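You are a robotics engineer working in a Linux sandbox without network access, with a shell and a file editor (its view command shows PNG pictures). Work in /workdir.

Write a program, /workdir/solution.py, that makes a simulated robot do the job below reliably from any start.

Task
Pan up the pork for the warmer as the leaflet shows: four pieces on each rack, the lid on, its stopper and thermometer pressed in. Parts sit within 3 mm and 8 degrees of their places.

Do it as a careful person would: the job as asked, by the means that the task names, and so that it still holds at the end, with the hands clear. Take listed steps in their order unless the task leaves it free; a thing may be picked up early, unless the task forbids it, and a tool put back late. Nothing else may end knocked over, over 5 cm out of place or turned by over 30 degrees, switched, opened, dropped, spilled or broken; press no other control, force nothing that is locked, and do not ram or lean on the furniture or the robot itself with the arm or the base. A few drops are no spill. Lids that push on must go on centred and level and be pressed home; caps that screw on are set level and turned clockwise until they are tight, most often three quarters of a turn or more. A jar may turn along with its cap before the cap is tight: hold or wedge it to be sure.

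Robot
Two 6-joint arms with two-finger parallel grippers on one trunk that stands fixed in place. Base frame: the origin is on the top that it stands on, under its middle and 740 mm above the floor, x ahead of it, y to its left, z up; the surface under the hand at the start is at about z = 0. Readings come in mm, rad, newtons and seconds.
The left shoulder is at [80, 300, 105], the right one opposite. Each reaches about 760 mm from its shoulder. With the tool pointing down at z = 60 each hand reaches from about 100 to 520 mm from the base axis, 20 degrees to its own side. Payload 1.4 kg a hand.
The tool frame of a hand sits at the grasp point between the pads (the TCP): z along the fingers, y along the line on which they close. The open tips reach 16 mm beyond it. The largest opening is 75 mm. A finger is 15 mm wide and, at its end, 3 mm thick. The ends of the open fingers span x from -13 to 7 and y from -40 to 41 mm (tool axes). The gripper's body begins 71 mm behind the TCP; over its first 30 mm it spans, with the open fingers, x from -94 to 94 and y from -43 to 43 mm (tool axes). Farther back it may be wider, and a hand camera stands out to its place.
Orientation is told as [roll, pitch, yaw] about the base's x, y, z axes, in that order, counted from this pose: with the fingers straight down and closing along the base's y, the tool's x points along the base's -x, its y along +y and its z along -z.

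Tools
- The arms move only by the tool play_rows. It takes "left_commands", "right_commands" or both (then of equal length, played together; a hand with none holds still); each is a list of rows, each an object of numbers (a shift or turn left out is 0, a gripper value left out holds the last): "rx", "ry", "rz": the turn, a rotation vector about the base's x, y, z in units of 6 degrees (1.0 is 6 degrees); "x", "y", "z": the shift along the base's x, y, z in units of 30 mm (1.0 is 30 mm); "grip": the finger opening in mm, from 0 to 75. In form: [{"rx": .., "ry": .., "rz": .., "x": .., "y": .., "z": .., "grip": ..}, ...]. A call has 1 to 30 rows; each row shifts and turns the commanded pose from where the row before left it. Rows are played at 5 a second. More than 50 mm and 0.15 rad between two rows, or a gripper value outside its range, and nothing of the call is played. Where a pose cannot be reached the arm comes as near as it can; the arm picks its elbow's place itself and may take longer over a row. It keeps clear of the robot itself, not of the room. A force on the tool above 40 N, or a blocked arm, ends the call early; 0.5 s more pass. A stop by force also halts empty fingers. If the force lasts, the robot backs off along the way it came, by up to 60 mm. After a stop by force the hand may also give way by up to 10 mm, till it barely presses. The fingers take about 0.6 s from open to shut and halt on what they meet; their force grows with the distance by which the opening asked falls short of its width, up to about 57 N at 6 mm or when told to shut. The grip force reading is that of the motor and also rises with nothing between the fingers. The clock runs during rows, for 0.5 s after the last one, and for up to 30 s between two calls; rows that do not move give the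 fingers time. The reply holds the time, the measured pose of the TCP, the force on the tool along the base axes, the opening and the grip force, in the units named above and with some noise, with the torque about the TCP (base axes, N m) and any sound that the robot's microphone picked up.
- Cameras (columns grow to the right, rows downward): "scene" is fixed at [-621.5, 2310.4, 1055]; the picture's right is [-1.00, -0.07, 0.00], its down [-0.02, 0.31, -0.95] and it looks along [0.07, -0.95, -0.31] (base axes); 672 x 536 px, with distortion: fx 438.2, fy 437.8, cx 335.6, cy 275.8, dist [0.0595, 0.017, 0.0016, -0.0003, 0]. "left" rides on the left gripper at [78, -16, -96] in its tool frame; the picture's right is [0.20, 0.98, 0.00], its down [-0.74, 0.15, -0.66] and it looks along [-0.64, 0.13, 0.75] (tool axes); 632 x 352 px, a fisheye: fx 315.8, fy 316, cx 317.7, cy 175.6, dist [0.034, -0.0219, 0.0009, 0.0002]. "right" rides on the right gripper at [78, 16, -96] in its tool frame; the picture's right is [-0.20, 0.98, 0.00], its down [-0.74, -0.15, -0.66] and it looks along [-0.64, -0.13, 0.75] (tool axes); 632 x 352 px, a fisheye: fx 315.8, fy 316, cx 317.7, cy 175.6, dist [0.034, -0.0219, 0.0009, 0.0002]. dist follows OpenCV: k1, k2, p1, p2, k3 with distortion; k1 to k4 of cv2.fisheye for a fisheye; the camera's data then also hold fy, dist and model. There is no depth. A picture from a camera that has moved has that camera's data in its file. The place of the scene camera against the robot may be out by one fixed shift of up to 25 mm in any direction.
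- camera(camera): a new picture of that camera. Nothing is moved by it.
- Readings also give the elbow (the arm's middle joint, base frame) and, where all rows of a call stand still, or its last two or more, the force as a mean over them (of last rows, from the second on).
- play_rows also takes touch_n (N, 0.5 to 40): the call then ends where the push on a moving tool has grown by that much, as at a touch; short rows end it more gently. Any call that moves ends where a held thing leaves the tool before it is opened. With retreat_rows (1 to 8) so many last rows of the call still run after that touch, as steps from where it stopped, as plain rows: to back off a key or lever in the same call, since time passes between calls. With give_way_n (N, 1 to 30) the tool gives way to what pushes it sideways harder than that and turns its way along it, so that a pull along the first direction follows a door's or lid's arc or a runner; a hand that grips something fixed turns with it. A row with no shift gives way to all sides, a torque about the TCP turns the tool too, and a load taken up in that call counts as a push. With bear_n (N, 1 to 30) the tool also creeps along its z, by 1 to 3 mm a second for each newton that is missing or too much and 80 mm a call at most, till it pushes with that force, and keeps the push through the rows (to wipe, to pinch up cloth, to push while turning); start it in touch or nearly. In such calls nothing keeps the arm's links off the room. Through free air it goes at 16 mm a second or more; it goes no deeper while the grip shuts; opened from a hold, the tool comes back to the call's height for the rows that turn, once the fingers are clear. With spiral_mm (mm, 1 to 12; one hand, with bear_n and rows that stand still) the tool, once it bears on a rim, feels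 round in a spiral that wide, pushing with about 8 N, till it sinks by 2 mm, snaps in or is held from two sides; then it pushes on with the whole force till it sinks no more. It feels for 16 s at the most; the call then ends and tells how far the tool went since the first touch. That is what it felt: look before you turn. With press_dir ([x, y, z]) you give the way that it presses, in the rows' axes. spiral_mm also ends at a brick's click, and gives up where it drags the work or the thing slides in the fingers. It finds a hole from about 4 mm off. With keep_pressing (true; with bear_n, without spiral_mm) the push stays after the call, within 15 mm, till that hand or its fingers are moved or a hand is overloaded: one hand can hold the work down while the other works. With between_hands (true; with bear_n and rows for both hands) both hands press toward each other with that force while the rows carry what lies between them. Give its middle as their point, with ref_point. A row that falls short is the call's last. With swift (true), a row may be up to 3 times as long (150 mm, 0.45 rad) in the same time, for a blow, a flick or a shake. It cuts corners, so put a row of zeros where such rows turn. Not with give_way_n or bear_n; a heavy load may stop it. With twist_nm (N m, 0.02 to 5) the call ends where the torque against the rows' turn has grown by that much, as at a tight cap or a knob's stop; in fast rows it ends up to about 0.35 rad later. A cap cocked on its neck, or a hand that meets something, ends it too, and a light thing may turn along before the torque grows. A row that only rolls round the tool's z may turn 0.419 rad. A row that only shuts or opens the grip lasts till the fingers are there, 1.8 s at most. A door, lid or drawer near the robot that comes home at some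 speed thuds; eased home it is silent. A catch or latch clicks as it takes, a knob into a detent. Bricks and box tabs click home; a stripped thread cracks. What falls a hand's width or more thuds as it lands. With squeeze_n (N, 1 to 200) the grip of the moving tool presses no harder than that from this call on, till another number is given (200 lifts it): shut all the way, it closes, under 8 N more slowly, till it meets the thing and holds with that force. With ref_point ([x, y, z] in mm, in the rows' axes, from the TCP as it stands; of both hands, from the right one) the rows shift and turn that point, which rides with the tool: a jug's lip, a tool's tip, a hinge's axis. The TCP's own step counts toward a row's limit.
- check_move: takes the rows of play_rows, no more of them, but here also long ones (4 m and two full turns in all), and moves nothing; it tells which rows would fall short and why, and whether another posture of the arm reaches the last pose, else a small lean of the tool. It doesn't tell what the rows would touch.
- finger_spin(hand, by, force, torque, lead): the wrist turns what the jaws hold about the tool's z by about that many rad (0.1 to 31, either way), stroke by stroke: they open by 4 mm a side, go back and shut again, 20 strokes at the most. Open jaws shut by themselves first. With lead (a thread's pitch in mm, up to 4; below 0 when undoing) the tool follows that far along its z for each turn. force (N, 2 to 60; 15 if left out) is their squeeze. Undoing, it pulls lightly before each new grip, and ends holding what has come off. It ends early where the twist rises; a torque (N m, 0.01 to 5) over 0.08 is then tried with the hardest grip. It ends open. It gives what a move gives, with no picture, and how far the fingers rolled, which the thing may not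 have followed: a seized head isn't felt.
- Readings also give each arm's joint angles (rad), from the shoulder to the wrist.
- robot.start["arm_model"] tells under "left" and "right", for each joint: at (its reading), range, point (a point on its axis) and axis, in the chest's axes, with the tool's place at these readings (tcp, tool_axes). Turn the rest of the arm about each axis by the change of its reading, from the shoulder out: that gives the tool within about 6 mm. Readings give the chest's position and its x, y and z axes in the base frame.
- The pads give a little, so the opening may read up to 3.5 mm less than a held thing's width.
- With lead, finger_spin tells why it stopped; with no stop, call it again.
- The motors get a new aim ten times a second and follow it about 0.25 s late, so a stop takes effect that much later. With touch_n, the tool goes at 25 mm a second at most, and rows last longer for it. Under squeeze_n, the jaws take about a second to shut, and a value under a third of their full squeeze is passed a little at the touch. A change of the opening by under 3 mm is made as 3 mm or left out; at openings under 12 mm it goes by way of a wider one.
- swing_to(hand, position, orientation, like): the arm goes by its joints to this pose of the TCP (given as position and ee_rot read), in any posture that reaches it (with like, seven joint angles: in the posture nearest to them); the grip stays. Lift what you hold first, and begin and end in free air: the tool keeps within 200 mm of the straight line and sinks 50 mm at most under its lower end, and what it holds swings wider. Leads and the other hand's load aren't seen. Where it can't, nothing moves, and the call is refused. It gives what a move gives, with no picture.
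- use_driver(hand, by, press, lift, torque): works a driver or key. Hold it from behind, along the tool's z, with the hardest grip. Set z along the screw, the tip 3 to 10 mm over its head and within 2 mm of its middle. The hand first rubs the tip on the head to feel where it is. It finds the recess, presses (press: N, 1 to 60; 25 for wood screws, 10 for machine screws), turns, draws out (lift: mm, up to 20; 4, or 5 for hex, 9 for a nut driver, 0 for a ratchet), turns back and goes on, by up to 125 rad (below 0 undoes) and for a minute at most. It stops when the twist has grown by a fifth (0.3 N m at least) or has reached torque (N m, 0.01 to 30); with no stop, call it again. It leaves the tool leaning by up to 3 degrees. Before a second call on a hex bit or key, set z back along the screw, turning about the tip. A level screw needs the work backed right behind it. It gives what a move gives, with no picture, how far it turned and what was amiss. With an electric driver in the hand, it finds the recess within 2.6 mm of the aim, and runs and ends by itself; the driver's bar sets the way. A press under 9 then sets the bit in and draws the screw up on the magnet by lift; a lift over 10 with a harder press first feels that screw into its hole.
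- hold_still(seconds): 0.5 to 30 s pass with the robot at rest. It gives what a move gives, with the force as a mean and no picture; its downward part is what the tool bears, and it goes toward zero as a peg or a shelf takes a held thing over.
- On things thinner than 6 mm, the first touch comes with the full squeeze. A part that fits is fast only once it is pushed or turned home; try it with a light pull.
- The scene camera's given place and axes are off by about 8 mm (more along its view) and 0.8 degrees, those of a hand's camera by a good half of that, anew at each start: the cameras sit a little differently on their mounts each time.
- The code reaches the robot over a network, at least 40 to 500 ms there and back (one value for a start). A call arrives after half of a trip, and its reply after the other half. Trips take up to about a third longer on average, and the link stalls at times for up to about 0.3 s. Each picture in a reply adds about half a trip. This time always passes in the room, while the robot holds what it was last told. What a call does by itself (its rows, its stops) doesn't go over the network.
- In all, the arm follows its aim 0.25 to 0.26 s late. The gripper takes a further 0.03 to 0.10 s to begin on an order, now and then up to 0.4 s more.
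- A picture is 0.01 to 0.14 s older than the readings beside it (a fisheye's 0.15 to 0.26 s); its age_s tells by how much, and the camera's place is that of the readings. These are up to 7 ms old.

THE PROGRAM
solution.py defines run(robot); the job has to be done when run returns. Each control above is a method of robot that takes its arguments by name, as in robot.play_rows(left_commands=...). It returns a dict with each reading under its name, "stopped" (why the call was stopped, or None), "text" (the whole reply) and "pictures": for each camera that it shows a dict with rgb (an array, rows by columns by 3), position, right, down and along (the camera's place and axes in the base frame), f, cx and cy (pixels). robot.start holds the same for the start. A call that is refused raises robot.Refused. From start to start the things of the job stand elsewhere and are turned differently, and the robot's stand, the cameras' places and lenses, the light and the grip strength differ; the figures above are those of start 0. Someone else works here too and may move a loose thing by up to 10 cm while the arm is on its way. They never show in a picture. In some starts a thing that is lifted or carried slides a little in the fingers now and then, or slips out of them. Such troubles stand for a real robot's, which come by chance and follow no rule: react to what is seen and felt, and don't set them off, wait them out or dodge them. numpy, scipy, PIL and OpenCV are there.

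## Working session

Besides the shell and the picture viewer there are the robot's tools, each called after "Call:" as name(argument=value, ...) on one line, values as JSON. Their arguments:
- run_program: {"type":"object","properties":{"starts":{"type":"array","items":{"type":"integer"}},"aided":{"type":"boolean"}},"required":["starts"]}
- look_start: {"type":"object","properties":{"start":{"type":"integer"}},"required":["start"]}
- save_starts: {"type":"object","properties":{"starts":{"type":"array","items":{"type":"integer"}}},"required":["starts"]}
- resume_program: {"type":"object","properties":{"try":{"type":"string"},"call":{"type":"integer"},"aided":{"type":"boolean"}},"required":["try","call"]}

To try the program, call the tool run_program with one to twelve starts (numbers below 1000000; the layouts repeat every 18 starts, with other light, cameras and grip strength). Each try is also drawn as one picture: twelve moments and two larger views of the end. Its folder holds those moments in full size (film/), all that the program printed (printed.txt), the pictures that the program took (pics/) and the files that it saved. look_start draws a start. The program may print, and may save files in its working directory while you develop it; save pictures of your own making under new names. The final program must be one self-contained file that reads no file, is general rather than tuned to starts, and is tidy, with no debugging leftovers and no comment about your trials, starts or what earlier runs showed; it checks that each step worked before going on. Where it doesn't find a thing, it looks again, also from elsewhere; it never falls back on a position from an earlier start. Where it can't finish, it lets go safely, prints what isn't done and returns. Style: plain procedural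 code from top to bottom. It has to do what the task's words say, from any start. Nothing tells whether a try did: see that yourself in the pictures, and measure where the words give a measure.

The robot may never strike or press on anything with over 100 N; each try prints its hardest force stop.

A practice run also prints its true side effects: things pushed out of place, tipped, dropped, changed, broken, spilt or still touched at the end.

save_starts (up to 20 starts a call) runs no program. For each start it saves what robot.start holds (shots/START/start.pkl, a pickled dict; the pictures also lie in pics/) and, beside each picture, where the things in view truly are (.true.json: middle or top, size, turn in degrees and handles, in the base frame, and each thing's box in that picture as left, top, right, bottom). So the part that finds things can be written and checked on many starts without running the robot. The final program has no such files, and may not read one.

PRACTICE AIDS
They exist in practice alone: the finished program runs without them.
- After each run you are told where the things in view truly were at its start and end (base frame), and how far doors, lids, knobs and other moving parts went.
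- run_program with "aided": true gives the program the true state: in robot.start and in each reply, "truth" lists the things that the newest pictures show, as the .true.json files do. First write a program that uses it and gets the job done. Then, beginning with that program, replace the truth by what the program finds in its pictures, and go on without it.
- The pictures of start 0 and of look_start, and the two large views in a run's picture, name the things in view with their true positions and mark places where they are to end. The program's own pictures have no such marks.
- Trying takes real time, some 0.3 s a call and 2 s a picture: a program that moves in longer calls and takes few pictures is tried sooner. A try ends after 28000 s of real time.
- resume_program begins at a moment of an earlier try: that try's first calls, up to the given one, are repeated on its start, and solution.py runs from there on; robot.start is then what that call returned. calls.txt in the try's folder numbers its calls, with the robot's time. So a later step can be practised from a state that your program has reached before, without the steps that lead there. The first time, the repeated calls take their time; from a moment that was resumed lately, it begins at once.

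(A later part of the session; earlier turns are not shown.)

```bash
cd /workdir; cat -n src/f_find.py; cat -n src/f_roll.py; cat -n src/g_space.py
```

```text
     1	# ------------------------------------------------------------------ finding things
     2	
     3	WANTED = [PAN, GRATE, LOW_RACK, TALL_RACK, LID, HOLDER, LEAFLET] + [PORK] * 8 + [STOPPER, THERMOMETER]
     4	SMALL = ("pork", "stopper", "thermometer")
     5	ON_TABLE = np.array([60, 60, 0.3, 0.1 * DEG, 0.1 * DEG, 0.5])
     6	ASLANT = np.array([60, 60, 8, 4 * DEG, 4 * DEG, 0.5])
     7	BELLY = np.array(list(product(np.linspace(-44, 44, 23), (-12, 0, 12), [0])))
     8	SLOPES = (turn(1, np.arange(-26, 27, 2)[:, None] * DEG) @ turn(0, np.arange(-12, 13, 4) * DEG)).reshape(-1, 4, 4)
     9	
    10	
    11	def supports(world, thing):
    12	    skipped = [thing] + [arm.held for arm in world.arms.values()]
    13	    return solids(other for other in world.things if other not in skipped and other.kind in (GRATE, PAN, LID, LOW_RACK, TALL_RACK))
    14	
    15	
    16	def doubt(world, thing, pose):
    17	    """The sizes of the errors of a pose that a search has given; pork may lie aslant on an edge."""
    18	    kind = thing.kind
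    19	    if kind is PORK:
    20	        ends = carry(pose, np.array([(x, 0, 0) for x in np.linspace(-52, 52, 9)]))
    21	        gaps = distance_to(supports(world, thing), ends, 5)
    22	        level = gaps.max() < 3 or (gaps.min() > 5 and abs(pose[2, 3]) < 3)
    23	        return np.array([12, 12, 2, 1 * DEG, 1 * DEG, 12 * DEG] if level else [12, 12, 4, 3 * DEG, 6 * DEG, 12 * DEG])
    24	    if kind.name in SMALL:
    25	        return np.array([12, 12, 5, 2 * DEG, 2 * DEG, 0.01] if is_level(pose) else [12, 12, 5, 4 * DEG, 4 * DEG, 15 * DEG])
    26	    return ASLANT if thing.handled else ON_TABLE
    27	
    28	
    29	def middle(kind, pose):
    30	    return carry(pose, UP[None] * (kind.slabs[:, 2] + kind.slabs[:, 5]).max() / 2)[0]
    31	
    32	
    33	def foot(kind, pose):
    34	    """The point under a thing's origin that is level with its lowest part."""
    35	    return np.r_[pose[:2, 3], carry(pose, np.vstack(kind.bodies))[:, 2].min() if len(kind.rests) > 1 else pose[2, 3]]
    36	
    37	
    38	def onto_support(world, thing, pose, eye):
    39	    """Slide a small thing along the line of sight until it stands on something."""
    40	    if thing.kind.name not in SMALL:
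    41	        return pose
    42	    ray, point = middle(thing.kind, pose) - eye, foot(thing.kind, pose)
    43	    steps = (np.arange(150, -1, -3.0) - point[2])[:, None] / ray[2] * ray
    44	    stands = np.r_[distance_to(supports(world, thing), point + steps[:-1], 1) < 1, True]
    45	    return shift(*steps[stands.argmax()]) @ pose
    46	
    47	
    48	def lying_like(rest, pose):
    49	    """The pose at the spot and with the heading of pose that has the height and the tilt of rest."""
    50	    return shift(*pose[:2, 3], rest[2, 3]) @ turn(2, heading(pose) - heading(rest)) @ shift(*-rest[:3, 3]) @ rest
    51	
    52	
    53	def at_rest(world, thing, pose):
    54	    """Let a piece of pork tilt and sink until it lies as low as what is under it allows."""
    55	    if thing.kind is not PORK:
    56	        return pose
    57	    flat, levels = lying_like(shift(), pose), np.arange(0, pose[2, 3] + 22, 1.0)
    58	    gaps = distance_to(supports(world, thing), carry(flat, BELLY * [1, 1, 0])[:, None] + np.outer(levels, UP), 1)
    59	    lifts = (np.where(gaps < 0.5, levels - gaps, 0).max(1) - carry(SLOPES, BELLY)[..., 2]).max(1)
    60	    lowest = np.argmin(lifts + 5 * SLOPES[:, 2, 2])
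    61	    return shift(z=lifts[lowest]) @ flat @ SLOPES[lowest]
    62	
    63	
    64	def sightings(world, view, things, centre, radius, floor=0.0):
    65	    """Search one picture for things of these kinds; gives the fits that are worth a closer look."""
    66	    aim(world, view)
    67	    cache, results = {}, []
    68	    for thing, rest in [(thing, rest) for thing in things for rest in thing.kind.rests]:
    69	        kind, upright = thing.kind, rest is thing.kind.rests[0]
    70	        for pose in search(view, kind, shift(z=floor) @ rest, centre, radius, 9 if kind is PORK else 3, cache):
    71	            pose = at_rest(world, thing, onto_support(world, thing, pose, view.camera[:3, 3]))
    72	            effect = arm_effect(world, view.arm, view.joints, pose[:3, 3])
    73	            spread = (effect @ world.spread @ effect.T + turned_spread(pose, doubt(world, thing, pose))
    74	                      + fit_noise(kind, pose[:3, 3] - view.camera[:3, 3]))
    75	            found = fit(view, kind, pose, spread, blinds(world, thing)[:1], pose if upright else None)
    76	            if found.score < 0.6 * kind.needed or found.surprise > 20:
    77	                continue
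    78	            if kind.twins:
    79	                found = best_twin(view, kind, found.pose, blinds(world, thing)[:1])[1]
    80	            score = found.score * (1 if upright else 0.85)
    81	            if score > kind.needed and found.share > 0.35:
    82	                results.append(Record(kind=kind, view=view, rest=pose, seen=inverse(view.camera) @ found.pose,
    83	                                      quality=score * np.sqrt(found.share)))
    84	    return sorted(results, key=lambda sighting: -sighting.quality)
    85	
    86	
    87	def headed_like(pose, like):
    88	    return pose @ turn(2, np.pi) if pose[:3, 0] @ like[:3, 0] < 0 else pose
    89	
    90	
    91	def seen_pose(world, sighting):
    92	    """Where a sighting puts its thing now."""
    93	    aim(world, sighting.view)
    94	    return sighting.view.camera @ sighting.seen
    95	
    96	
    97	def adopt(world, thing, sighting):
    98	    """Start a thing's estimate from a sighting, unless another thing is there."""
    99	    pose = seen_pose(world, sighting)
   100	    others = solids(other for other in world.things if other is not thing and other.kind is not HOLDER)
   101	    if distance_to(others, middle(thing.kind, pose)[None], 0)[0] < 0:
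   102	        return False
   103	    rest = at_rest(world, thing, lying_like(sighting.rest, pose))
   104	    forget(world, thing, rest, doubt(world, thing, rest))
   105	    return observe(world, sighting.view, thing, pose).good
   106	
   107	
   108	def agreement(world, views, thing):
   109	    """Fit a thing in all views, nearest first; how much more speaks for its being there than against it."""
   110	    ordered = sorted(views, key=lambda view: length(view.camera[:3, 3] - thing.pose[:3, 3]))
   111	    fits = [observe(world, view, thing) for view in ordered if length(view.camera[:3, 3] - thing.pose[:3, 3]) < 680]
   112	    return sum(found.share * (1 if found.good else -1) for found in fits)
   113	
   114	
   115	def sight_table(world, views, things):
   116	    """Search what each view shows of the table."""
   117	    kinds = list({thing.kind.name: thing for thing in things}.values())
   118	    results = []
   119	    for view in views:
   120	        ahead = view.camera[:3, 2] - 0.15 * view.camera[:3, 1]
   121	        centre = view.camera[:3, 3] + ahead * min(view.camera[2, 3] / max(-ahead[2], 0.1), 500)
   122	        results += sightings(world, view, kinds, centre, 390)
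   123	    return sorted(results, key=lambda sighting: -sighting.quality)
   124	
   125	
   126	def calibrate(world, landmarks, candidates):
   127	    """Learn the arms' errors from sightings of the parts that can be told from a single picture."""
   128	    left = candidates
   129	    for _ in range(2):
   130	        waiting, left = left, []
   131	        for sighting in waiting:
   132	            thing, memory = next(thing for thing in landmarks if thing.kind is sighting.kind), remember(world)
   133	            if not (adopt(world, thing, sighting) if thing.pose is None
   134	                    else observe(world, sighting.view, thing, headed_like(seen_pose(world, sighting), thing.pose)).good):
   135	                recall(world, memory)
   136	                left.append(sighting)
   137	    for thing in landmarks:
   138	        thing.pose = None
   139	    world.spread *= 4
   140	
   141	
   142	def identify(world, views, things, candidates):
   143	    """Give each thing the best of the sightings that the other views bear out."""
   144	    for thing in things:
   145	        for sighting in [sighting for sighting in candidates if sighting.kind is thing.kind]:
   146	            candidates.remove(sighting)
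   147	            memory = remember(world)
   148	            if adopt(world, thing, sighting) and agreement(world, views, thing) > 0.5:
   149	                break
   150	            recall(world, memory)
   151	
   152	
   153	def choose_rest(world, views, thing):
   154	    """A small part may have fallen over: of the ways in which it may lie, take the one that matches the views best."""
   155	    kind, memory, outcomes = thing.kind, remember(world), []
   156	    centre, eye = middle(kind, thing.pose), views[0].camera[:3, 3]
   157	    rests = [turn(2, yaw) @ rest for rest in kind.rests for yaw in np.arange(0, 1 if is_level(rest) else 360, 20) * DEG]
   158	    for rest in [None, *rests]:
   159	        if rest is not None:
   160	            pose = onto_support(world, thing, shift(*centre - middle(kind, rest)) @ rest, eye)
   161	            forget(world, thing, pose, doubt(world, thing, pose) * [0.6, 0.6, 0.5, 1, 1, 1])
   162	        for view in views:
   163	            observe(world, view, thing)
   164	        match = sum(examine(world, view, thing).score for view in views) + 0.1 * (rest is None)
   165	        outcomes.append((match - 0.1 * max(-4 - foot(kind, thing.pose)[2], 0), remember(world)))
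   166	        recall(world, memory)
   167	    recall(world, max(outcomes, key=lambda outcome: outcome[0])[1])
   168	
   169	
     1	# ------------------------------------------------------------------ how a piece of pork is rolled
     2	
     3	# A piece looks much the same in all of its rests, so each piece has odds for its roll about its length.
     4	ROLLS = np.array([0, 41, 88, 124, 180, -124, -88, -41]) * DEG
     5	AFTER_A_TUMBLE = np.array([0, 0.08, 0.16, 0.23, 0.06, 0.23, 0.16, 0.08])
     6	WIDTH_BY_ROLL = np.array([0, 10, 20, 56, 66, 74, 80, 88]) * DEG, (41.1, 42.4, 43.8, 44.3, 43.6, 41.0, 39.7, 37.6)
     7	# Per roll: the top's height, the root of its arch across, its arch along, its skew, and the bend of the outline.
     8	SHAPES = np.array([(39.1, 2.0, 2.1, 0.0, 0.0), (43.3, 2.85, 1.7, -2.0, 0.4), (42.3, 1.6, 0.9, -0.7, 1.1),
     9	                   (45.6, 3.35, 1.3, -4.1, 0.6), (38.8, 0.95, 0.2, 0.0, 0.0)])
    10	SHAPES = np.vstack([SHAPES, SHAPES[3:0:-1] * (1, 1, 1, -1, -1)])
    11	SHAPE_SIZES = np.array([1.3, 0.22, 0.7, 1.2, 0.32])
    12	SWEEP = np.stack(np.meshgrid(np.arange(-36.0, 37), np.arange(-19.0, 20), np.arange(20.0, 54), indexing="ij"), -1)
    13	
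    14	
    15	def rolled(angle):
    16	    return shift(z=PORK_AXIS) @ turn(0, angle) @ shift(z=-PORK_AXIS)
    17	
    18	
    19	def likelihood(miss, sigma):
    20	    return np.exp(-0.5 * (miss / sigma) ** 2)
    21	
    22	
    23	def roll_odds(thing):
    24	    odds = thing.odds * thing.shape_odds
    25	    return odds / odds.sum()
    26	
    27	
    28	def suspected_roll(thing):
    29	    """The way, 1 or -1, in which a piece most likely lies rolled; 0 if it is upright."""
    30	    return np.sign(ROLLS[roll_odds(thing).argmax()])
    31	
    32	
    33	def tumble(thing, chance):
    34	    thing.odds = (1 - chance) * thing.odds / thing.odds.sum() + chance * AFTER_A_TUMBLE
    35	
    36	
    37	def top_of(views, pose):
    38	    """Rows of x, y, the height at which two pictures of a piece match best there, and how well they do."""
    39	    def grain(view, side):
    40	        points = carry(inverse(view.camera) @ pose @ shift(y=side), SWEEP.reshape(len(SWEEP), -1, 3))
    41	        return sample(view.images[GRAIN], project(points)).reshape(SWEEP.shape[:3])
    42	
    43	    def match(first, second):
    44	        both, one, other = (cv2.blur(values, (5, 13)) for values in (first * second, first ** 2, second ** 2))
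    45	        return cv2.blur(both / np.sqrt(one * other + 1e-7), (3, 5))[6:-6, 3:-3].reshape(-1, SWEEP.shape[2])
    46	
    47	    reference = grain(views[0], 0)
    48	    matches = max((match(reference, grain(views[1], side)) for side in range(-2, 3)), key=lambda rows: rows.max(1).mean())
    49	    weights = np.exp(60 * np.float64(matches))
    50	    return np.c_[SWEEP[6:-6, 3:-3, 0, :2].reshape(-1, 2), weights @ SWEEP[0, 0, :, 2] / weights.sum(1), matches.max(1)]
    51	
    52	
    53	def bend_of(spots):
    54	    """Seen from above, the ends of a rolled piece bend toward its flat side."""
    55	    x, y = (spots - spots.mean(0)).T
    56	    return (y - x * (x @ y) / (x @ x)) @ x ** 2 / (x @ x)
    57	
    58	
    59	def note_shape(world, views, thing):
    60	    """Judge a piece's roll by its shape in two pictures from above; one that is found at a new spot may have tumbled."""
    61	    tumble(thing, 0.1 if length(thing.pose[:3, 3] - thing.lay) > 20 else 0.005)
    62	    thing.lay = thing.pose[:3, 3]
    63	    for view in views:
    64	        aim(world, view)
    65	    x, y, heights, matches = (top_of(views, thing.pose) / (30, 15, 1, 1)).T
    66	    terms, misses = np.c_[x ** 0, -y ** 2, -x ** 2, y ** 3, x, y, x * y], heights - np.median(heights)
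    67	    for width in (6, 3, 1.5, 1.5):
    68	        trust = matches ** 2 / np.hypot(1, misses / width)
    69	        surface = np.linalg.lstsq(terms * trust[:, None], heights * trust, rcond=None)[0]
    70	        misses = heights - terms @ surface
    71	    if matches.mean() > 0.6:
    72	        bend = np.mean([bend_of(silhouette(view, thing)) for view in views])
    73	        shape = np.r_[surface[0], np.sqrt(max(surface[1], 0.5)), surface[2:4], bend]
    74	        thing.shape_odds = np.prod((1 + ((shape - SHAPES) / SHAPE_SIZES) ** 2 / 6) ** -3.5, 1)
    75	
    76	
    77	def note_pinch(arm, thing):
    78	    """A piece is a little wider or narrower between the fingers as it is rolled against them."""
    79	    _, y, z = (inverse(thing.pose) @ tool_pose(arm))[:3, 1]
    80	    widths = np.interp(np.arcsin(np.abs(np.sin(ROLLS - np.arctan2(z, y)))), *WIDTH_BY_ROLL)
    81	    thing.odds = thing.odds * (likelihood(arm.opening - widths, 0.7) + 0.004)
    82	
    83	
    84	def note_tipping(thing, angle):
    85	    """A piece that is let go rolls into a rest close by."""
    86	    chances = likelihood((ROLLS[:, None] - angle - ROLLS + np.pi) % (2 * np.pi) - np.pi, 25 * DEG)
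    87	    thing.odds, thing.shape_odds = roll_odds(thing) @ (chances / chances.sum(1, keepdims=True)), 1.0
     1	# ------------------------------------------------------------------ free space
     2	
     3	WALL_X = 768.0
     4	TABLE = (shift(), np.array([slab(1500, 1500, 0, -500, 0)]))
     5	WALL = (shift(WALL_X), np.array([slab(500, 1500, 0, 0, 1500, 500)]))
     6	FIXTURES = [(shift(), np.array([slab(55, 55, 55, 0, 110), slab(32, 32, 32, 0, 900)]))]
     7	FIXTURES += [(mount(hand), np.array([slab(100, 36, 0, -105, -98), slab(40, 40, 40, -105, 35), slab(85, 85, 85, -30, 45)])) for hand in SIDE]
     8	UPPER_ARM_BALLS = [(1, 0, 0, z, 36) for z in (70, 105, 140, 175, 210)]
     9	ARM_BALLS = ([(2, 0, 0, 0, 42)] + [(2, -60, 0, z, 34) for z in (45, 95, 145, 195, 245)]
    10	             + [(3, 0, 0, 37, 36), (4, 0, 0, 0, 36), (5, 0, 0, 42, 32)])
    11	LEVERS = np.array([400, 400, 350, 230, 190, 130])
    12	MARGIN_ON_THE_WAY, BENT_ELBOW = 18.0, 0.75
    13	
    14	
    15	def hand_balls(arm, opening):
    16	    """Balls that fill the gripper and its camera, as rows of link, x, y, z and radius."""
    17	    balls = [(x, y, -86, 16) for x in (-9, -32, -55, -78) for y in (-27, 0, 27)] + [(25, 0, -105, 18), (55, 0, -112, 18)]
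    18	    balls += [(*carry(arm.camera, np.array([[x, y, -12]]))[0], 13) for x in (-9, 9) for y in (-9, 9)]
    19	    for z in (14.5, 10, 5, 0, -6, -13, -21, -30, -40, -51, -63):
    20	        back, radius = (np.interp(-z, (-16, 10.4, 53.3), values) for values in ((-5.5, -27, -64), (1.3, 3.8, 12.7)))
    21	        count = round((6.7 - back) / max(2 * radius, 5) + 0.5)
    22	        balls += [(x, side * (opening / 2 + radius), z, radius) for side in (1, -1)
    23	                  for x in np.linspace(back + radius, 6.7 - radius, count)]
    24	    return np.insert(balls, 0, 6, axis=1)
    25	
    26	
    27	def hull(kind):
    28	    """Points on the edges of a thing's slabs."""
    29	    spacing = np.clip(kind.slabs[:, 3:5].max() / 6, 8, 18)
    30	    return np.vstack([strip(loop(half_x + corner, half_y + corner, corner, z + side * half_z, x, y), spacing)[:, :3]
    31	                      for x, y, z, half_x, half_y, half_z, corner, _ in kind.slabs for side in (-1, 1)])
    32	
    33	
    34	def placed_balls(frames, balls):
    35	    balls = np.array(balls, float)
    36	    frames = frames[..., balls[:, 0].astype(int), :3, :]
    37	    return np.einsum("...ij,...j->...i", frames[..., :3], balls[:, 1:4]) + frames[..., 3], balls[:, 4]
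    38	
    39	
    40	def obstacles(world, skip=None):
    41	    return [TABLE, WALL] + FIXTURES + solids(thing for thing in world.things if thing is not skip) + world.unexplored
    42	
    43	
    44	def other_arm(world, arm):
    45	    return world.arms["left" if arm.hand == "right" else "right"]
    46	
    47	
    48	def as_solid(arm):
    49	    balls = UPPER_ARM_BALLS + ARM_BALLS + [(6, x, 0, z, 48) for x, z in ((-55, -75), (0, -75), (65, -100), (-10, -20))]
    50	    centres, radii = placed_balls(true_links(arm, arm.joints), balls)
    51	    return shift(), np.array([slab(r, r, r, z - r, z + r, x, y) for (x, y, z), r in zip(centres, radii)])
    52	
    53	
    54	def clearance(arm, joints, around, opening, load=None):
    55	    """The gap that the arm, and the points of a load in its tool frame, leave at each of these postures."""
    56	    balls = [ARM_BALLS, hand_balls(arm, opening)]
    57	    if load is not None:
    58	        balls.append(np.c_[np.full(len(load), 6), load, np.zeros(len(load))])
    59	    gaps, beyond_robot = [], [solid for solid in around if not any(solid is fixture for fixture in FIXTURES)]
    60	    for batch in np.array_split(joints, len(joints) // 100 + 1):
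    61	        frames = true_links(arm, batch)
    62	        centres, radii = placed_balls(frames, np.vstack(balls))
    63	        gap = distance_to(around, centres, 62)
    64	        own, own_radii = placed_balls(frames, UPPER_ARM_BALLS)
    65	        hand = slice(len(ARM_BALLS), None)
    66	        gap[:, hand] = np.minimum(gap[:, hand], (length(centres[:, hand, None] - own[:, None]) - own_radii).min(-1))
    67	        gaps.append(np.hstack([gap - radii, distance_to(beyond_robot, own, 62) - own_radii]).min(-1))
    68	    return np.concatenate(gaps)
    69	
    70	
    71	def like_failures(arm, tools):
    72	    """How much these poses of the tool resemble those in which something went wrong."""
    73	    return sum(np.exp(-np.sum(((tools - failed)[..., :3, :] / [0.4, 0.4, 0.4, 100]) ** 2, (-2, -1))) for failed in arm.failures)
    74	
    75	
    76	def load_of(arm):
    77	    return carry(arm.held.grip, hull(arm.held.kind)) if arm.held else None
    78	
    79	
    80	def route(world, arm, goal, opening):
    81	    """Postures from the present one to goal whose straight connections are free and keep a load level."""
    82	    around = obstacles(world, arm.held) + [as_solid(other_arm(world, arm))]
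    83	    ends, load, opening = np.array([arm.joints, goal]), load_of(arm), max(opening, arm.opening)
    84	    end_gaps = clearance(arm, ends, around, opening, load) - 1.5
    85	
    86	    def tilts(joints):
    87	        return np.arccos(np.clip((links(arm.hand, joints)[:, 6] @ arm.held.grip)[:, 2, 2], -1, 1))
    88	
    89	    def free(joints):
    90	        needed = np.minimum((end_gaps + 0.08 * length((joints[:, None] - ends) * LEVERS)).min(1), MARGIN_ON_THE_WAY)
    91	        level = tilts(joints) < tilts(ends).max() + leeway * arm.held.kind.sway if arm.held else True
    92	        return level & (clearance(arm, joints, around, opening, load) > needed)
    93	
    94	    def connected(first, second):
    95	        return free(np.linspace(first, second, int(length((second - first) * LEVERS) / 12) + 2)).all()
    96	
    97	    for leeway, count, power in ((1, 400, 1), (1, 2000, 2), (2, 2000, 2), (3, 2000, 2)):
    98	        if connected(*ends):
    99	            return ends
   100	        shares = np.clip(world.random.uniform(-0.3, 1.3, (count, 1)), 0, 1)
   101	        strays = world.random.normal((0, -0.2, -0.1, 0, 0, 0), 0.35, (count, 6)) * world.random.uniform(0.2, 1.3, (count, 1))
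   102	        vias = ends[0] + shares * (ends[1] - ends[0]) + strays
   103	        vias = vias[(joint_room(vias) > 0.08) & (vias[:, 2] > min(BENT_ELBOW, *ends[:, 2]))]
   104	        nodes = np.vstack([ends, vias[free(vias)][:90 * power]])
   105	        costs, checked = (length((nodes[:, None] - nodes) * LEVERS) + 80) ** power, set()
   106	        while len(checked) < 300:
   107	            totals, previous = dijkstra(costs, indices=1, return_predecessors=True)
   108	            if np.isinf(totals[0]):
   109	                break
   110	            path = [0]
   111	            while path[-1] != 1:
   112	                path.append(previous[path[-1]])
   113	            for edge in set(zip(path, path[1:])) - checked:
   114	                checked.add(edge)
   115	                if not connected(*nodes[list(edge)]):
   116	                    costs[edge] = costs[edge[::-1]] = np.inf
   117	                    break
   118	            else:
   119	                return nodes[path]
   120	    raise Setback("no free way for the " + arm.hand + " arm")
   121	
   122	
```

```bash
cd /workdir; cat -n src/h_move.py; cat -n src/i_look.py
```

```text
     1	# ------------------------------------------------------------------ moves
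     2	
     3	ROW_KEYS, ROW_UNIT = ("x", "y", "z", "rx", "ry", "rz"), np.array([30, 30, 30, 6 * DEG, 6 * DEG, 6 * DEG])
     4	PARKED = np.array([-1.3, -0.3, 1.5, 1.4, 1.57, 0.0])
     5	STIFFNESS = np.array([80, 80, 80, 10, 10, 10])
     6	
     7	
     8	def send(world, arm, steps, opening=None, **options):
     9	    """Play up to 30 shifts and turns of the tool."""
    10	    grip = {} if opening is None else {"grip": float(opening)}
    11	    rows = [dict(zip(ROW_KEYS, (step / ROW_UNIT).tolist()), **grip) for step in steps]
    12	    try:
    13	        return note(world, world.robot.play_rows(**{arm.hand + "_commands": rows}, **options))
    14	    except world.robot.Refused as refusal:
    15	        raise Setback(f"a move was refused: {refusal}") from refusal
    16	
    17	
    18	def shortfall(reply):
    19	    return max(map(float, re.findall(r"short by ([\d.]+) mm", reply["text"])), default=0.0)
    20	
    21	
    22	def has_grip(arm):
    23	    return max(arm.family.width - 5, 2) < arm.opening < arm.family.width + 6
    24	
    25	
    26	def play(world, arm, steps, opening=None, **options):
    27	    """Play shifts and turns of the tool; any stop is a setback."""
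    28	    for first in range(0, len(steps), 30):
    29	        reply = send(world, arm, steps[first:first + 30], opening, **options)
    30	        if reply["stopped"]:
    31	            raise Setback(f"the {arm.hand} arm was stopped: {reply['stopped']}")
    32	        if arm.held and not has_grip(arm):
    33	            raise Setback(f"the {arm.held.kind.name} has slipped")
    34	        if shortfall(reply) > 6:
    35	            raise Setback(f"the {arm.hand} arm fell short of its goal")
    36	
    37	
    38	def weight(arm):
    39	    return 9.81 * arm.held.kind.mass if arm.held else 0.0
    40	
    41	
    42	def braced(arm, joints, push=0.0):
    43	    """The angles to command so that the soft joints stay at these under the load and a push straight down."""
    44	    frames = true_links(arm, joints)
    45	    per_newton = (weight_torques(arm.hand, frames, 1 / 9.81) - weight_torques(arm.hand, frames)) / STIFFNESS
    46	    return joints + np.multiply(push - weight(arm), per_newton)
    47	
    48	
    49	def steps_through(arm, postures):
    50	    tools = links(arm.hand, postures)[:, 6]
    51	    return [difference(after, before) for before, after in zip(tools, tools[1:])]
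    52	
    53	
    54	def eased(rows):
    55	    """Shares of a way at the ends of at least this many rows, of which the first and the last are short."""
    56	    sizes = np.r_[0, 0.5, np.ones(max(int(np.ceil(rows)) - 1, 0)), 0.5]
    57	    return np.cumsum(sizes) / sizes.sum()
    58	
    59	
    60	def travel(world, arm, goal, opening=None):
    61	    """Go to a posture by a free way."""
    62	    if joint_room(goal) < 0:
    63	        raise Setback(f"out of the {arm.hand} arm's reach")
    64	    for _ in range(2):
    65	        postures = braced(arm, route(world, arm, goal, opening or 0))
    66	        pace, steps = (32, 0.1) if arm.held else (46, 0.14), []
    67	        for start, end in zip(postures, postures[1:]):
    68	            shares = np.linspace(0, 1, 40)
    69	            bits = np.reshape(steps_through(arm, start + np.outer(shares, end - start)), (-1, 2, 3))
    70	            rows = np.r_[0, np.cumsum((length(bits) / pace).max(1))]
    71	            steps += steps_through(arm, start + np.outer(np.interp(eased(rows[-1]) * rows[-1], rows, shares), end - start))
    72	        play(world, arm, steps + [np.zeros(6)], opening)
    73	        if length(steps_through(arm, np.array([arm.joints, goal]))[0][:3]) < 20:
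    74	            break
    75	
    76	
    77	def step_to(arm, tool):
    78	    """The shift and turn to command so that the tool truly gets to this pose."""
    79	    joints = joints_for(arm, tool) - arm.slack
    80	    if joint_room(joints) < -0.03:
    81	        raise Setback(f"out of the {arm.hand} arm's reach")
    82	    return steps_through(arm, braced(arm, np.array([arm.joints, joints])))[0]
    83	
    84	
    85	def slide(world, arm, tool, pace=15.0, **options):
    86	    """Move the tool straight to a pose, by pace mm a row; gives the step that was commanded."""
    87	    step = step_to(arm, tool)
    88	    shares = np.diff(eased(max(length(step[:3]) / pace, length(step[3:]) / 0.06)))
    89	    play(world, arm, np.r_[shares, 0][:, None] * step, **options)
    90	    return step
    91	
    92	
    93	def settle(world, arm, tool, within=0.6):
    94	    """Take out what friction and sag have left of a move; false, and eased off again, if something is in the way."""
    95	    lag = np.zeros(6)
    96	    for allowed in within * np.linspace(1, 2.6, 10):
    97	        if length(step_to(arm, tool) * [1, 1, 0.5, 40, 40, 40]) < allowed:
    98	            break
    99	        slide(world, arm, tool)
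   100	        lag += step_to(arm, tool)
   101	        if length(lag[:3]) > 11:
   102	            play(world, arm, [-lag / 3] * 3)
   103	            return False
   104	    return True
   105	
   106	
   107	def grip(world, arm, opening, squeeze=200):
   108	    play(world, arm, [np.zeros(6)], opening, squeeze_n=squeeze)
   109	
   110	
   111	def take_weight(world, arm):
   112	    """Brace the arm for the thing that it has just gripped, without moving the tool."""
   113	    play(world, arm, steps_through(arm, braced(arm, arm.joints, np.linspace(weight(arm), 0, 3)[:, None])) + [np.zeros(6)])
   114	
   115	
   116	def can_be_commanded(arm, postures, opening):
   117	    """Which postures the robot accepts as an aim: those within its joints' ranges and clear of its own body."""
   118	    return (joint_room(postures) > 0) & (clearance(arm, postures, FIXTURES, opening) > 6)
   119	
   120	
   121	def press(world, arm, most):
   122	    """Push straight down, harder and harder, and ease off again; true if something snapped home."""
   123	    postures, snapped, done = braced(arm, arm.joints, np.arange(0, most + 1, 2)[:, None]), False, 0
   124	    last = np.r_[can_be_commanded(arm, postures, arm.opening), False].argmin() - 1
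   125	    while not snapped and done < last:
   126	        reply = send(world, arm, steps_through(arm, postures[done:min(done + 2, last) + 1]) + [np.zeros(6)])
   127	        snapped = "snap" in reply["text"]
   128	        if reply["stopped"]:
   129	            return snapped
   130	        if shortfall(reply) > 3:
   131	            break
   132	        done = min(done + 2, last)
   133	    play(world, arm, steps_through(arm, postures[np.r_[done:0:-2, 0]]) + [np.zeros(6)])
   134	    return snapped
   135	
   136	
   137	def make_room(world, arm):
   138	    """Get the other arm out of this one's way."""
   139	    other = other_arm(world, arm)
   140	    if length((other.joints - PARKED) * LEVERS) > 40:
   141	        travel(world, other, PARKED)
   142	
   143	
     1	# ------------------------------------------------------------------ looking
     2	
     3	SURVEY = [((-1.4, -0.2, 1.4, 1.4, 1.2, 1.9), 75), ((-1.3, 0.5, 0.7, 1.4, 0.8, 1.9), 75),
     4	          ((-0.5, -0.4, 1.8, 1.4, 0.7, 1.9), 75), ((-0.7, 0.0, 1.4, 1.3, 0.6, 1.9), 0),
     5	          ((0.3, 0.4, 0.8, 1.4, 1.1, 1.9), 0), ((0.3, 0.1, 1.3, 1.2, 0.7, 1.9), 0),
     6	          ((0.3, -0.3, 1.75, 1.4, 1.57, 0.0), 75), ((1.2, -0.6, 2.0, 1.4, 2.6, -1.9), 0),
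     7	          ((0.2, -0.2, 1.7, 1.4, 2.5, -1.9), 0), ((-0.6, -0.1, 1.5, 1.4, 2.2, -1.5), 75)]
     8	WANDER = np.array([0.25, 0.25, 0.05, 0.02 * DEG, 0.02 * DEG, 0.1 * DEG])
     9	ASKANCE = np.array(list(product((-0.5, 0.5), (-0.5, 0.5), [0.75])))
    10	PLAY_IN_THE_FINGERS = np.array([1.2, 0.4, 1.2, 1 * DEG, 2.5 * DEG, 1.5 * DEG])
    11	SLIDE_IN_THE_FINGERS = np.array([7.0, 0.4, 7.0, 2 * DEG, 10 * DEG, 3 * DEG])
    12	
    13	
    14	def missing(world):
    15	    return [thing for thing in world.things if thing.pose is None]
    16	
    17	
    18	def note_table(world):
    19	    """The table reaches at least as far to the sides as the things on it."""
    20	    sides = np.concatenate([carry(thing.pose, hull(thing.kind))[:, 1] for thing in world.things if thing.pose is not None])
    21	    world.table = np.array([(0, sides.min()), (WALL_X - 20, sides.max())])
    22	
    23	
    24	def tour(world, stray=0.0):
    25	    """Pictures of the whole table from both hands."""
    26	    views = []
    27	    for arm in (world.arms["right"], world.arms["left"]):
    28	        for posture, opening in SURVEY:
    29	            with suppress(Setback):
    30	                make_room(world, arm)
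    31	                travel(world, arm, posture + stray * world.random.uniform(-1, 1, 6), opening)
    32	                views.append(take_view(world, arm))
    33	                if opening:
    34	                    find_camera_mount(arm, views[-1])
    35	    return views
    36	
    37	
    38	def find_missing(world, views):
    39	    """Search pictures for the things that have no pose; the large ones first, for the others may stand on them."""
    40	    for small in (False, True):
    41	        things = [thing for thing in missing(world) if (thing.kind.name in SMALL) == small]
    42	        if things:
    43	            identify(world, views, things, sight_table(world, views, things))
    44	
    45	
    46	def survey(world):
    47	    """Find all things and the errors of the arms."""
    48	    for kind in WANTED:
    49	        add_thing(world, kind)
    50	    world.pan = world.things[WANTED.index(PAN)]
    51	    world.unexplored = [(shift(), np.array([slab(350, 900, 0, 0, 100, 480)]))]
    52	    views = tour(world)
    53	    landmarks = [thing for thing in world.things if thing.kind in (PAN, GRATE, LOW_RACK, TALL_RACK)]
    54	    candidates = sight_table(world, views, landmarks)
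    55	    calibrate(world, landmarks, candidates)
    56	    identify(world, views, landmarks, candidates)
    57	    find_missing(world, views)
    58	    if missing(world):
    59	        find_missing(world, tour(world, 0.1))
    60	    world.unexplored = []
    61	    note_table(world)
    62	
    63	
    64	def follow(world, view, thing):
    65	    """Search a picture for a thing that is no longer where it was; what it carries goes along."""
    66	    memory, before = remember(world), thing.pose
    67	    height = foot(thing.kind, before)[2]
    68	    floors = {height} if thing.place else {0.0, height * (height > 10)}
    69	    candidates = [sighting for floor in floors for sighting in sightings(world, view, [thing], before[:3, 3], 140, floor)]
    70	    for sighting in sorted(candidates, key=lambda sighting: -sighting.quality):
    71	        if adopt(world, thing, sighting):
    72	            if thing.kind.period == np.pi:
    73	                thing.pose = headed_like(thing.pose, before)
    74	            for rider in riders(world, thing):
    75	                forget(world, rider, thing.pose @ inverse(before) @ rider.pose, NEAR / 2)
    76	            return True
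    77	        recall(world, memory)
    78	    return False
    79	
    80	
    81	def skin_in_sight(world, view, thing):
    82	    """The points of a piece's skin that a picture shows squarely, and which of them look like meat."""
    83	    samples = carry_edges(thing.pose, thing.kind.skin)
    84	    samples = samples[np.sum(unit(view.camera[:3, 3] - samples[:, :3]) * samples[:, 9:12], 1) > 0.4]
    85	    points = samples[in_sight(view, samples, blinds(world, thing)[0]), :3]
    86	    if len(points) < 0.25 * len(samples):
    87	        return points[:0], np.zeros(0, bool)
    88	    return points, sample(view.images[MEAT], project(carry(inverse(view.camera), points))) > 0.5
    89	
    90	
    91	def mottle_at(view, points):
    92	    """The pattern of meat at points in the tool frame, scaled so that equal patterns have the product 1."""
    93	    values = sample(view.images[MOTTLE], project(carry(inverse(view.arm.camera), points)))
    94	    return unit(values - values.mean(-1, keepdims=True))
    95	
    96	
    97	def note_mottle(world, arm, thing):
    98	    """Note how the piece that has just been taken looks; false if there is no meat between the fingers."""
    99	    view = take_view(world, arm)
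   100	    points, is_meat = skin_in_sight(world, view, thing)
   101	    thing.marks = carry(inverse(tool_pose(arm)), points[is_meat])
   102	    thing.mottle = mottle_at(view, thing.marks) if is_meat.any() else None
   103	    return is_meat.sum() >= 0.5 * len(points)
   104	
   105	
   106	def track_grip(view, thing):
   107	    """See by its mottle how a held piece has slid and turned between the fingers."""
   108	    if thing.mottle is None:
   109	        return False
   110	    best = np.zeros(3)
   111	    for size, counts in ((1, (9, 9, 21)), (0.3, (7, 7, 11)), (0.08, (5, 5, 7))):
   112	        tries = best + size * np.array(list(product(*(np.linspace(-1, 1, count) for count in counts))))
   113	        moves = turn(1, tries[:, 2] * 40 * DEG)
   114	        moves[:, [0, 2], 3] = 12 * tries[:, :2]
   115	        matches = mottle_at(view, carry(moves, thing.marks)) @ thing.mottle
   116	        index = np.argmax(matches - 0.12 * length(tries) ** 2)
   117	        best = tries[index]
   118	    if matches[index] > 0.45:
   119	        thing.grip = moves[index] @ thing.first_grip
   120	        thing.pose = tool_pose(view.arm) @ thing.grip
   121	    return matches[index] > 0.45
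   122	
   123	
   124	def refit_grip(world, view, thing):
   125	    """See how the held thing sits in the fingers; it has slid if another seat is clearly shown."""
   126	    tool = view.camera @ inverse(view.arm.camera)
   127	    expected, kind = tool @ thing.first_grip, HELD_THERMOMETER if thing.kind is THERMOMETER else thing.kind
   128	    lever = np.kron(np.eye(2), tool[:3, :3])
   129	    lever[:3, 3:] = np.cross(tool[:3, :3].T, expected[:3, 3] - carry(tool, 8 * UP[None])).T
   130	    noise = fit_noise(kind, expected[:3, 3] - view.camera[:3, 3])
   131	    spread, wide = (lever @ np.diag(sizes ** 2) @ lever.T for sizes in (PLAY_IN_THE_FINGERS, SLIDE_IN_THE_FINGERS))
   132	    found = fit(view, kind, expected, spread + noise, blinds(world, thing))
   133	    slid = found.score < kind.needed or found.surprise > 16
   134	    if slid:
   135	        needed, spread = max(thing.kind.needed, found.score + 0.15 if found.surprise < 16 else 0), wide
   136	        found = max((fit(view, kind, expected, spread + noise, blinds(world, thing), start) for start in (None, found.pose)),
   137	                    key=lambda other: other.score)
   138	        if found.score < needed or found.surprise > 16:
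   139	            return False
   140	    thing.pose = nudge(expected, spread @ np.linalg.solve(spread + noise, found.step))
   141	    thing.grip = inverse(tool) @ thing.pose
   142	    if slid:
   143	        thing.first_grip = thing.grip
   144	    return True
   145	
   146	
   147	def verify(world, view, thing):
   148	    """Whether a picture shows a thing where it is expected, and whether it shows clearly that it has gone."""
   149	    if thing.kind is PORK:
   150	        _, is_meat = skin_in_sight(world, view, thing)
   151	        return is_meat.sum() > 0.6 * len(is_meat), is_meat.sum() < 0.4 * len(is_meat)
   152	    found = (observe if is_exact(thing.kind) else examine)(world, view, thing)
   153	    return found.good, found.share > 0.6 and found.score < 0.4 * thing.kind.needed
   154	
   155	
   156	def look(world, arm, wanted=None):
   157	    """Take a picture and bring all that it shows up to date.
   158	
   159	    What has clearly gone, or is wanted and not seen, is searched for, unless a load is in the way of the camera.
   160	    """
   161	    view, lost = take_view(world, arm), []
   162	    for thing in sorted(world.things, key=lambda thing: (thing.kind.roughness, thing.kind is PAN)):
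   163	        thing.seen = False
   164	        if thing is arm.held:
   165	            thing.seen = track_grip(view, thing) if thing.kind is PORK else refit_grip(world, view, thing)
   166	        elif thing.pose is not None and not thing.covered and length(thing.pose[:3, 3] - view.camera[:3, 3]) < 480:
   167	            loosen(world, thing, WANDER)
   168	            thing.seen, gone = verify(world, view, thing)
   169	            if (gone and not thing.place) or (thing is wanted and not thing.seen and thing.kind is not PORK):
   170	                lost.append(thing)
   171	    for thing in lost:
   172	        thing.seen = not arm.held and follow(world, view, thing)
   173	        thing.checked = False
   174	    return view
   175	
   176	
   177	def viewpoint(world, points, distance, directions, stray, used):
   178	    """An empty hand and a posture from which it sees some points, from near one of the directions but a new one."""
   179	    centre, offers = points.mean(0), []
   180	    screens = solids(thing for thing in world.things if thing.kind.opaque)
   181	    for arm in [arm for arm in world.arms.values() if not arm.held]:
   182	        wished = unit(world.random.choice(directions, 8000))
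   183	        away = unit(world.random.normal(wished, (stray, stray, 0)))
   184	        cameras = np.tile(np.eye(4), (len(away), 1, 1))
   185	        cameras[:, :3, :3] = Rotation.random(len(away), world.random).as_matrix()
   186	        cameras[:, :3, 3] = centre + away * distance * world.random.uniform(0.9, 1.25, (len(away), 1))
   187	        joints = joints_for(arm, cameras @ inverse(arm.camera))
   188	        good = np.flatnonzero((joint_room(joints) > 0.08) & (np.sum(cameras[:, :3, 2] * away, 1) < -0.6))
   189	        hidden = 1 - in_picture(Record(camera=cameras[good], free=free_pixels(arm)), points).mean(1)
   190	        sight_lines = centre + away[good, None] * np.linspace(60, distance, 12)[:, None]
   191	        costs = 5000 * hidden + length((joints[good] - arm.joints) * LEVERS) + 500 * length(away - wished)[good] ** 2
   192	        costs += sum(800 * np.exp(-(length(away[good] - side) / 0.4) ** 2) for side in used)
   193	        costs += 2000 * (distance_to(screens, sight_lines, 5).min(1) < 5)
   194	        costs += 500 * like_failures(arm, cameras[good] @ inverse(arm.camera)) + 600 * (joints[good, 2] < BENT_ELBOW)
   195	        free = clearance(arm, joints[good], obstacles(world), arm.opening) > MARGIN_ON_THE_WAY
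   196	        offers += [(cost, arm, joints[index], away[index]) for cost, index in zip(costs[free], good[free])]
   197	    if not offers and stray < 0.5:
   198	        return viewpoint(world, points, distance, directions, stray + 0.2, used)
   199	    if not offers:
   200	        raise Setback("no place to look from")
   201	    _, arm, posture, side = min(offers, key=lambda offer: offer[0])
   202	    used.append(side)
   203	    return arm, posture
   204	
   205	
   206	def surroundings(thing, margin):
   207	    """A grid of points at half a thing's height that reaches beyond it by a margin."""
   208	    half = (np.abs(thing.kind.slabs[:, :2]) + thing.kind.slabs[:, 3:5] + thing.kind.slabs[:, 6:7]).max(0) + margin
   209	    grid = np.array(list(product(np.linspace(-1, 1, 9) * half[0], np.linspace(-1, 1, 5) * half[1], [0])))
   210	    return carry(thing.pose, grid + middle(thing.kind, shift()))
   211	
   212	
   213	def look_at(world, thing, points, distance, directions=(UP,), stray=0.02, used=None):
   214	    """Go and look at a thing from where these points are in view."""
   215	    arm, posture = viewpoint(world, points, distance, directions, stray, [] if used is None else used)
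   216	    make_room(world, arm)
   217	    travel(world, arm, posture)
   218	    return look(world, arm, thing)
   219	
   220	
   221	def above(thing):
   222	    """The directions from which a thing is measured: pork from over its ends, where their height does not matter,
   223	    and anything else from over its top, even if it has fallen over."""
   224	    leans = np.outer((-0.2, 0.2), thing.pose[:3, 0]) if thing.kind is PORK else 0.7 * thing.pose[None, :3, 2]
   225	    return unit(UP + leans * [1, 1, 0])
   226	
   227	
   228	def centre_pork(world, view, thing):
   229	    """Measure a piece from over both ends; the picture at hand serves for one if it was taken from there."""
   230	    centre, views = middle(PORK, thing.pose), []
   231	    towards = unit(view.camera[:3, 3] - centre)
   232	    loosen(world, thing, (3, 3, 0, 0, 0, 0))
   233	    for direction in sorted(above(thing), key=lambda direction: -direction @ towards):
   234	        if length(direction - towards) > 0.08 or length(view.camera[:3, 3] - centre) > 260:
   235	            view = look_at(world, thing, surroundings(thing, 10), 190, [direction])
   236	        if thing.seen and measure_pork(world, view, thing):
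   237	            views.append(view)
   238	    if not thing.place:
   239	        thing.pose = at_rest(world, thing, thing.pose)
   240	    if len(views) == 2:
   241	        note_shape(world, views, thing)
   242	
   243	
   244	def inspect(world, thing):
   245	    """Measure a thing from above; if it isn't there, look from several sides and at last on the whole table."""
   246	    near, before, used = 190 if thing.kind.name in SMALL else 280, thing.pose, []
   247	    for margin, distance, stray in ((10, near, 0.02), (30, 240, 0.4), (80, 320, 0.4), (80, 320, 0.4), (80, 320, 0.4)):
   248	        view = look_at(world, thing, surroundings(thing, margin), distance, above(thing), stray, used)
   249	        if thing.kind is PORK:
   250	            found = examine(world, view, thing)
   251	            thing.seen = (found.good and found.surprise < 10) or follow(world, view, thing) or thing.seen
   252	        if thing.seen:
   253	            break
   254	    if not thing.seen and not riders(world, thing):
   255	        thing.pose = thing.place = None
   256	        return find_missing(world, tour(world, 0.1))
   257	    if thing.kind is PORK:
   258	        centre_pork(world, view, thing)
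   259	    if len(thing.kind.rests) > 1 and not thing.snapped:
   260	        second = look_at(world, thing, surroundings(thing, 10), near, ASKANCE + above(thing) * [1, 1, 0], 0.1)
   261	        choose_rest(world, [view, second], thing)
   262	    if thing.kind.twins and not riders(world, thing):
   263	        aim(world, view)
   264	        thing.pose = thing.pose @ best_twin(view, thing.kind, thing.pose, blinds(world, thing))[0]
   265	    if thing.kind is LID and thing.place:
   266	        points = np.vstack([surroundings(thing, 10), surroundings(thing.place.parent, 20)])
   267	        look_at(world, thing, points, 360, ASKANCE @ thing.pose[:3, :3].T, 0.1)
   268	    thing.checked = len(used) == 1 or length((thing.pose - before)[:3, 3]) < 5
   269	
   270	
```

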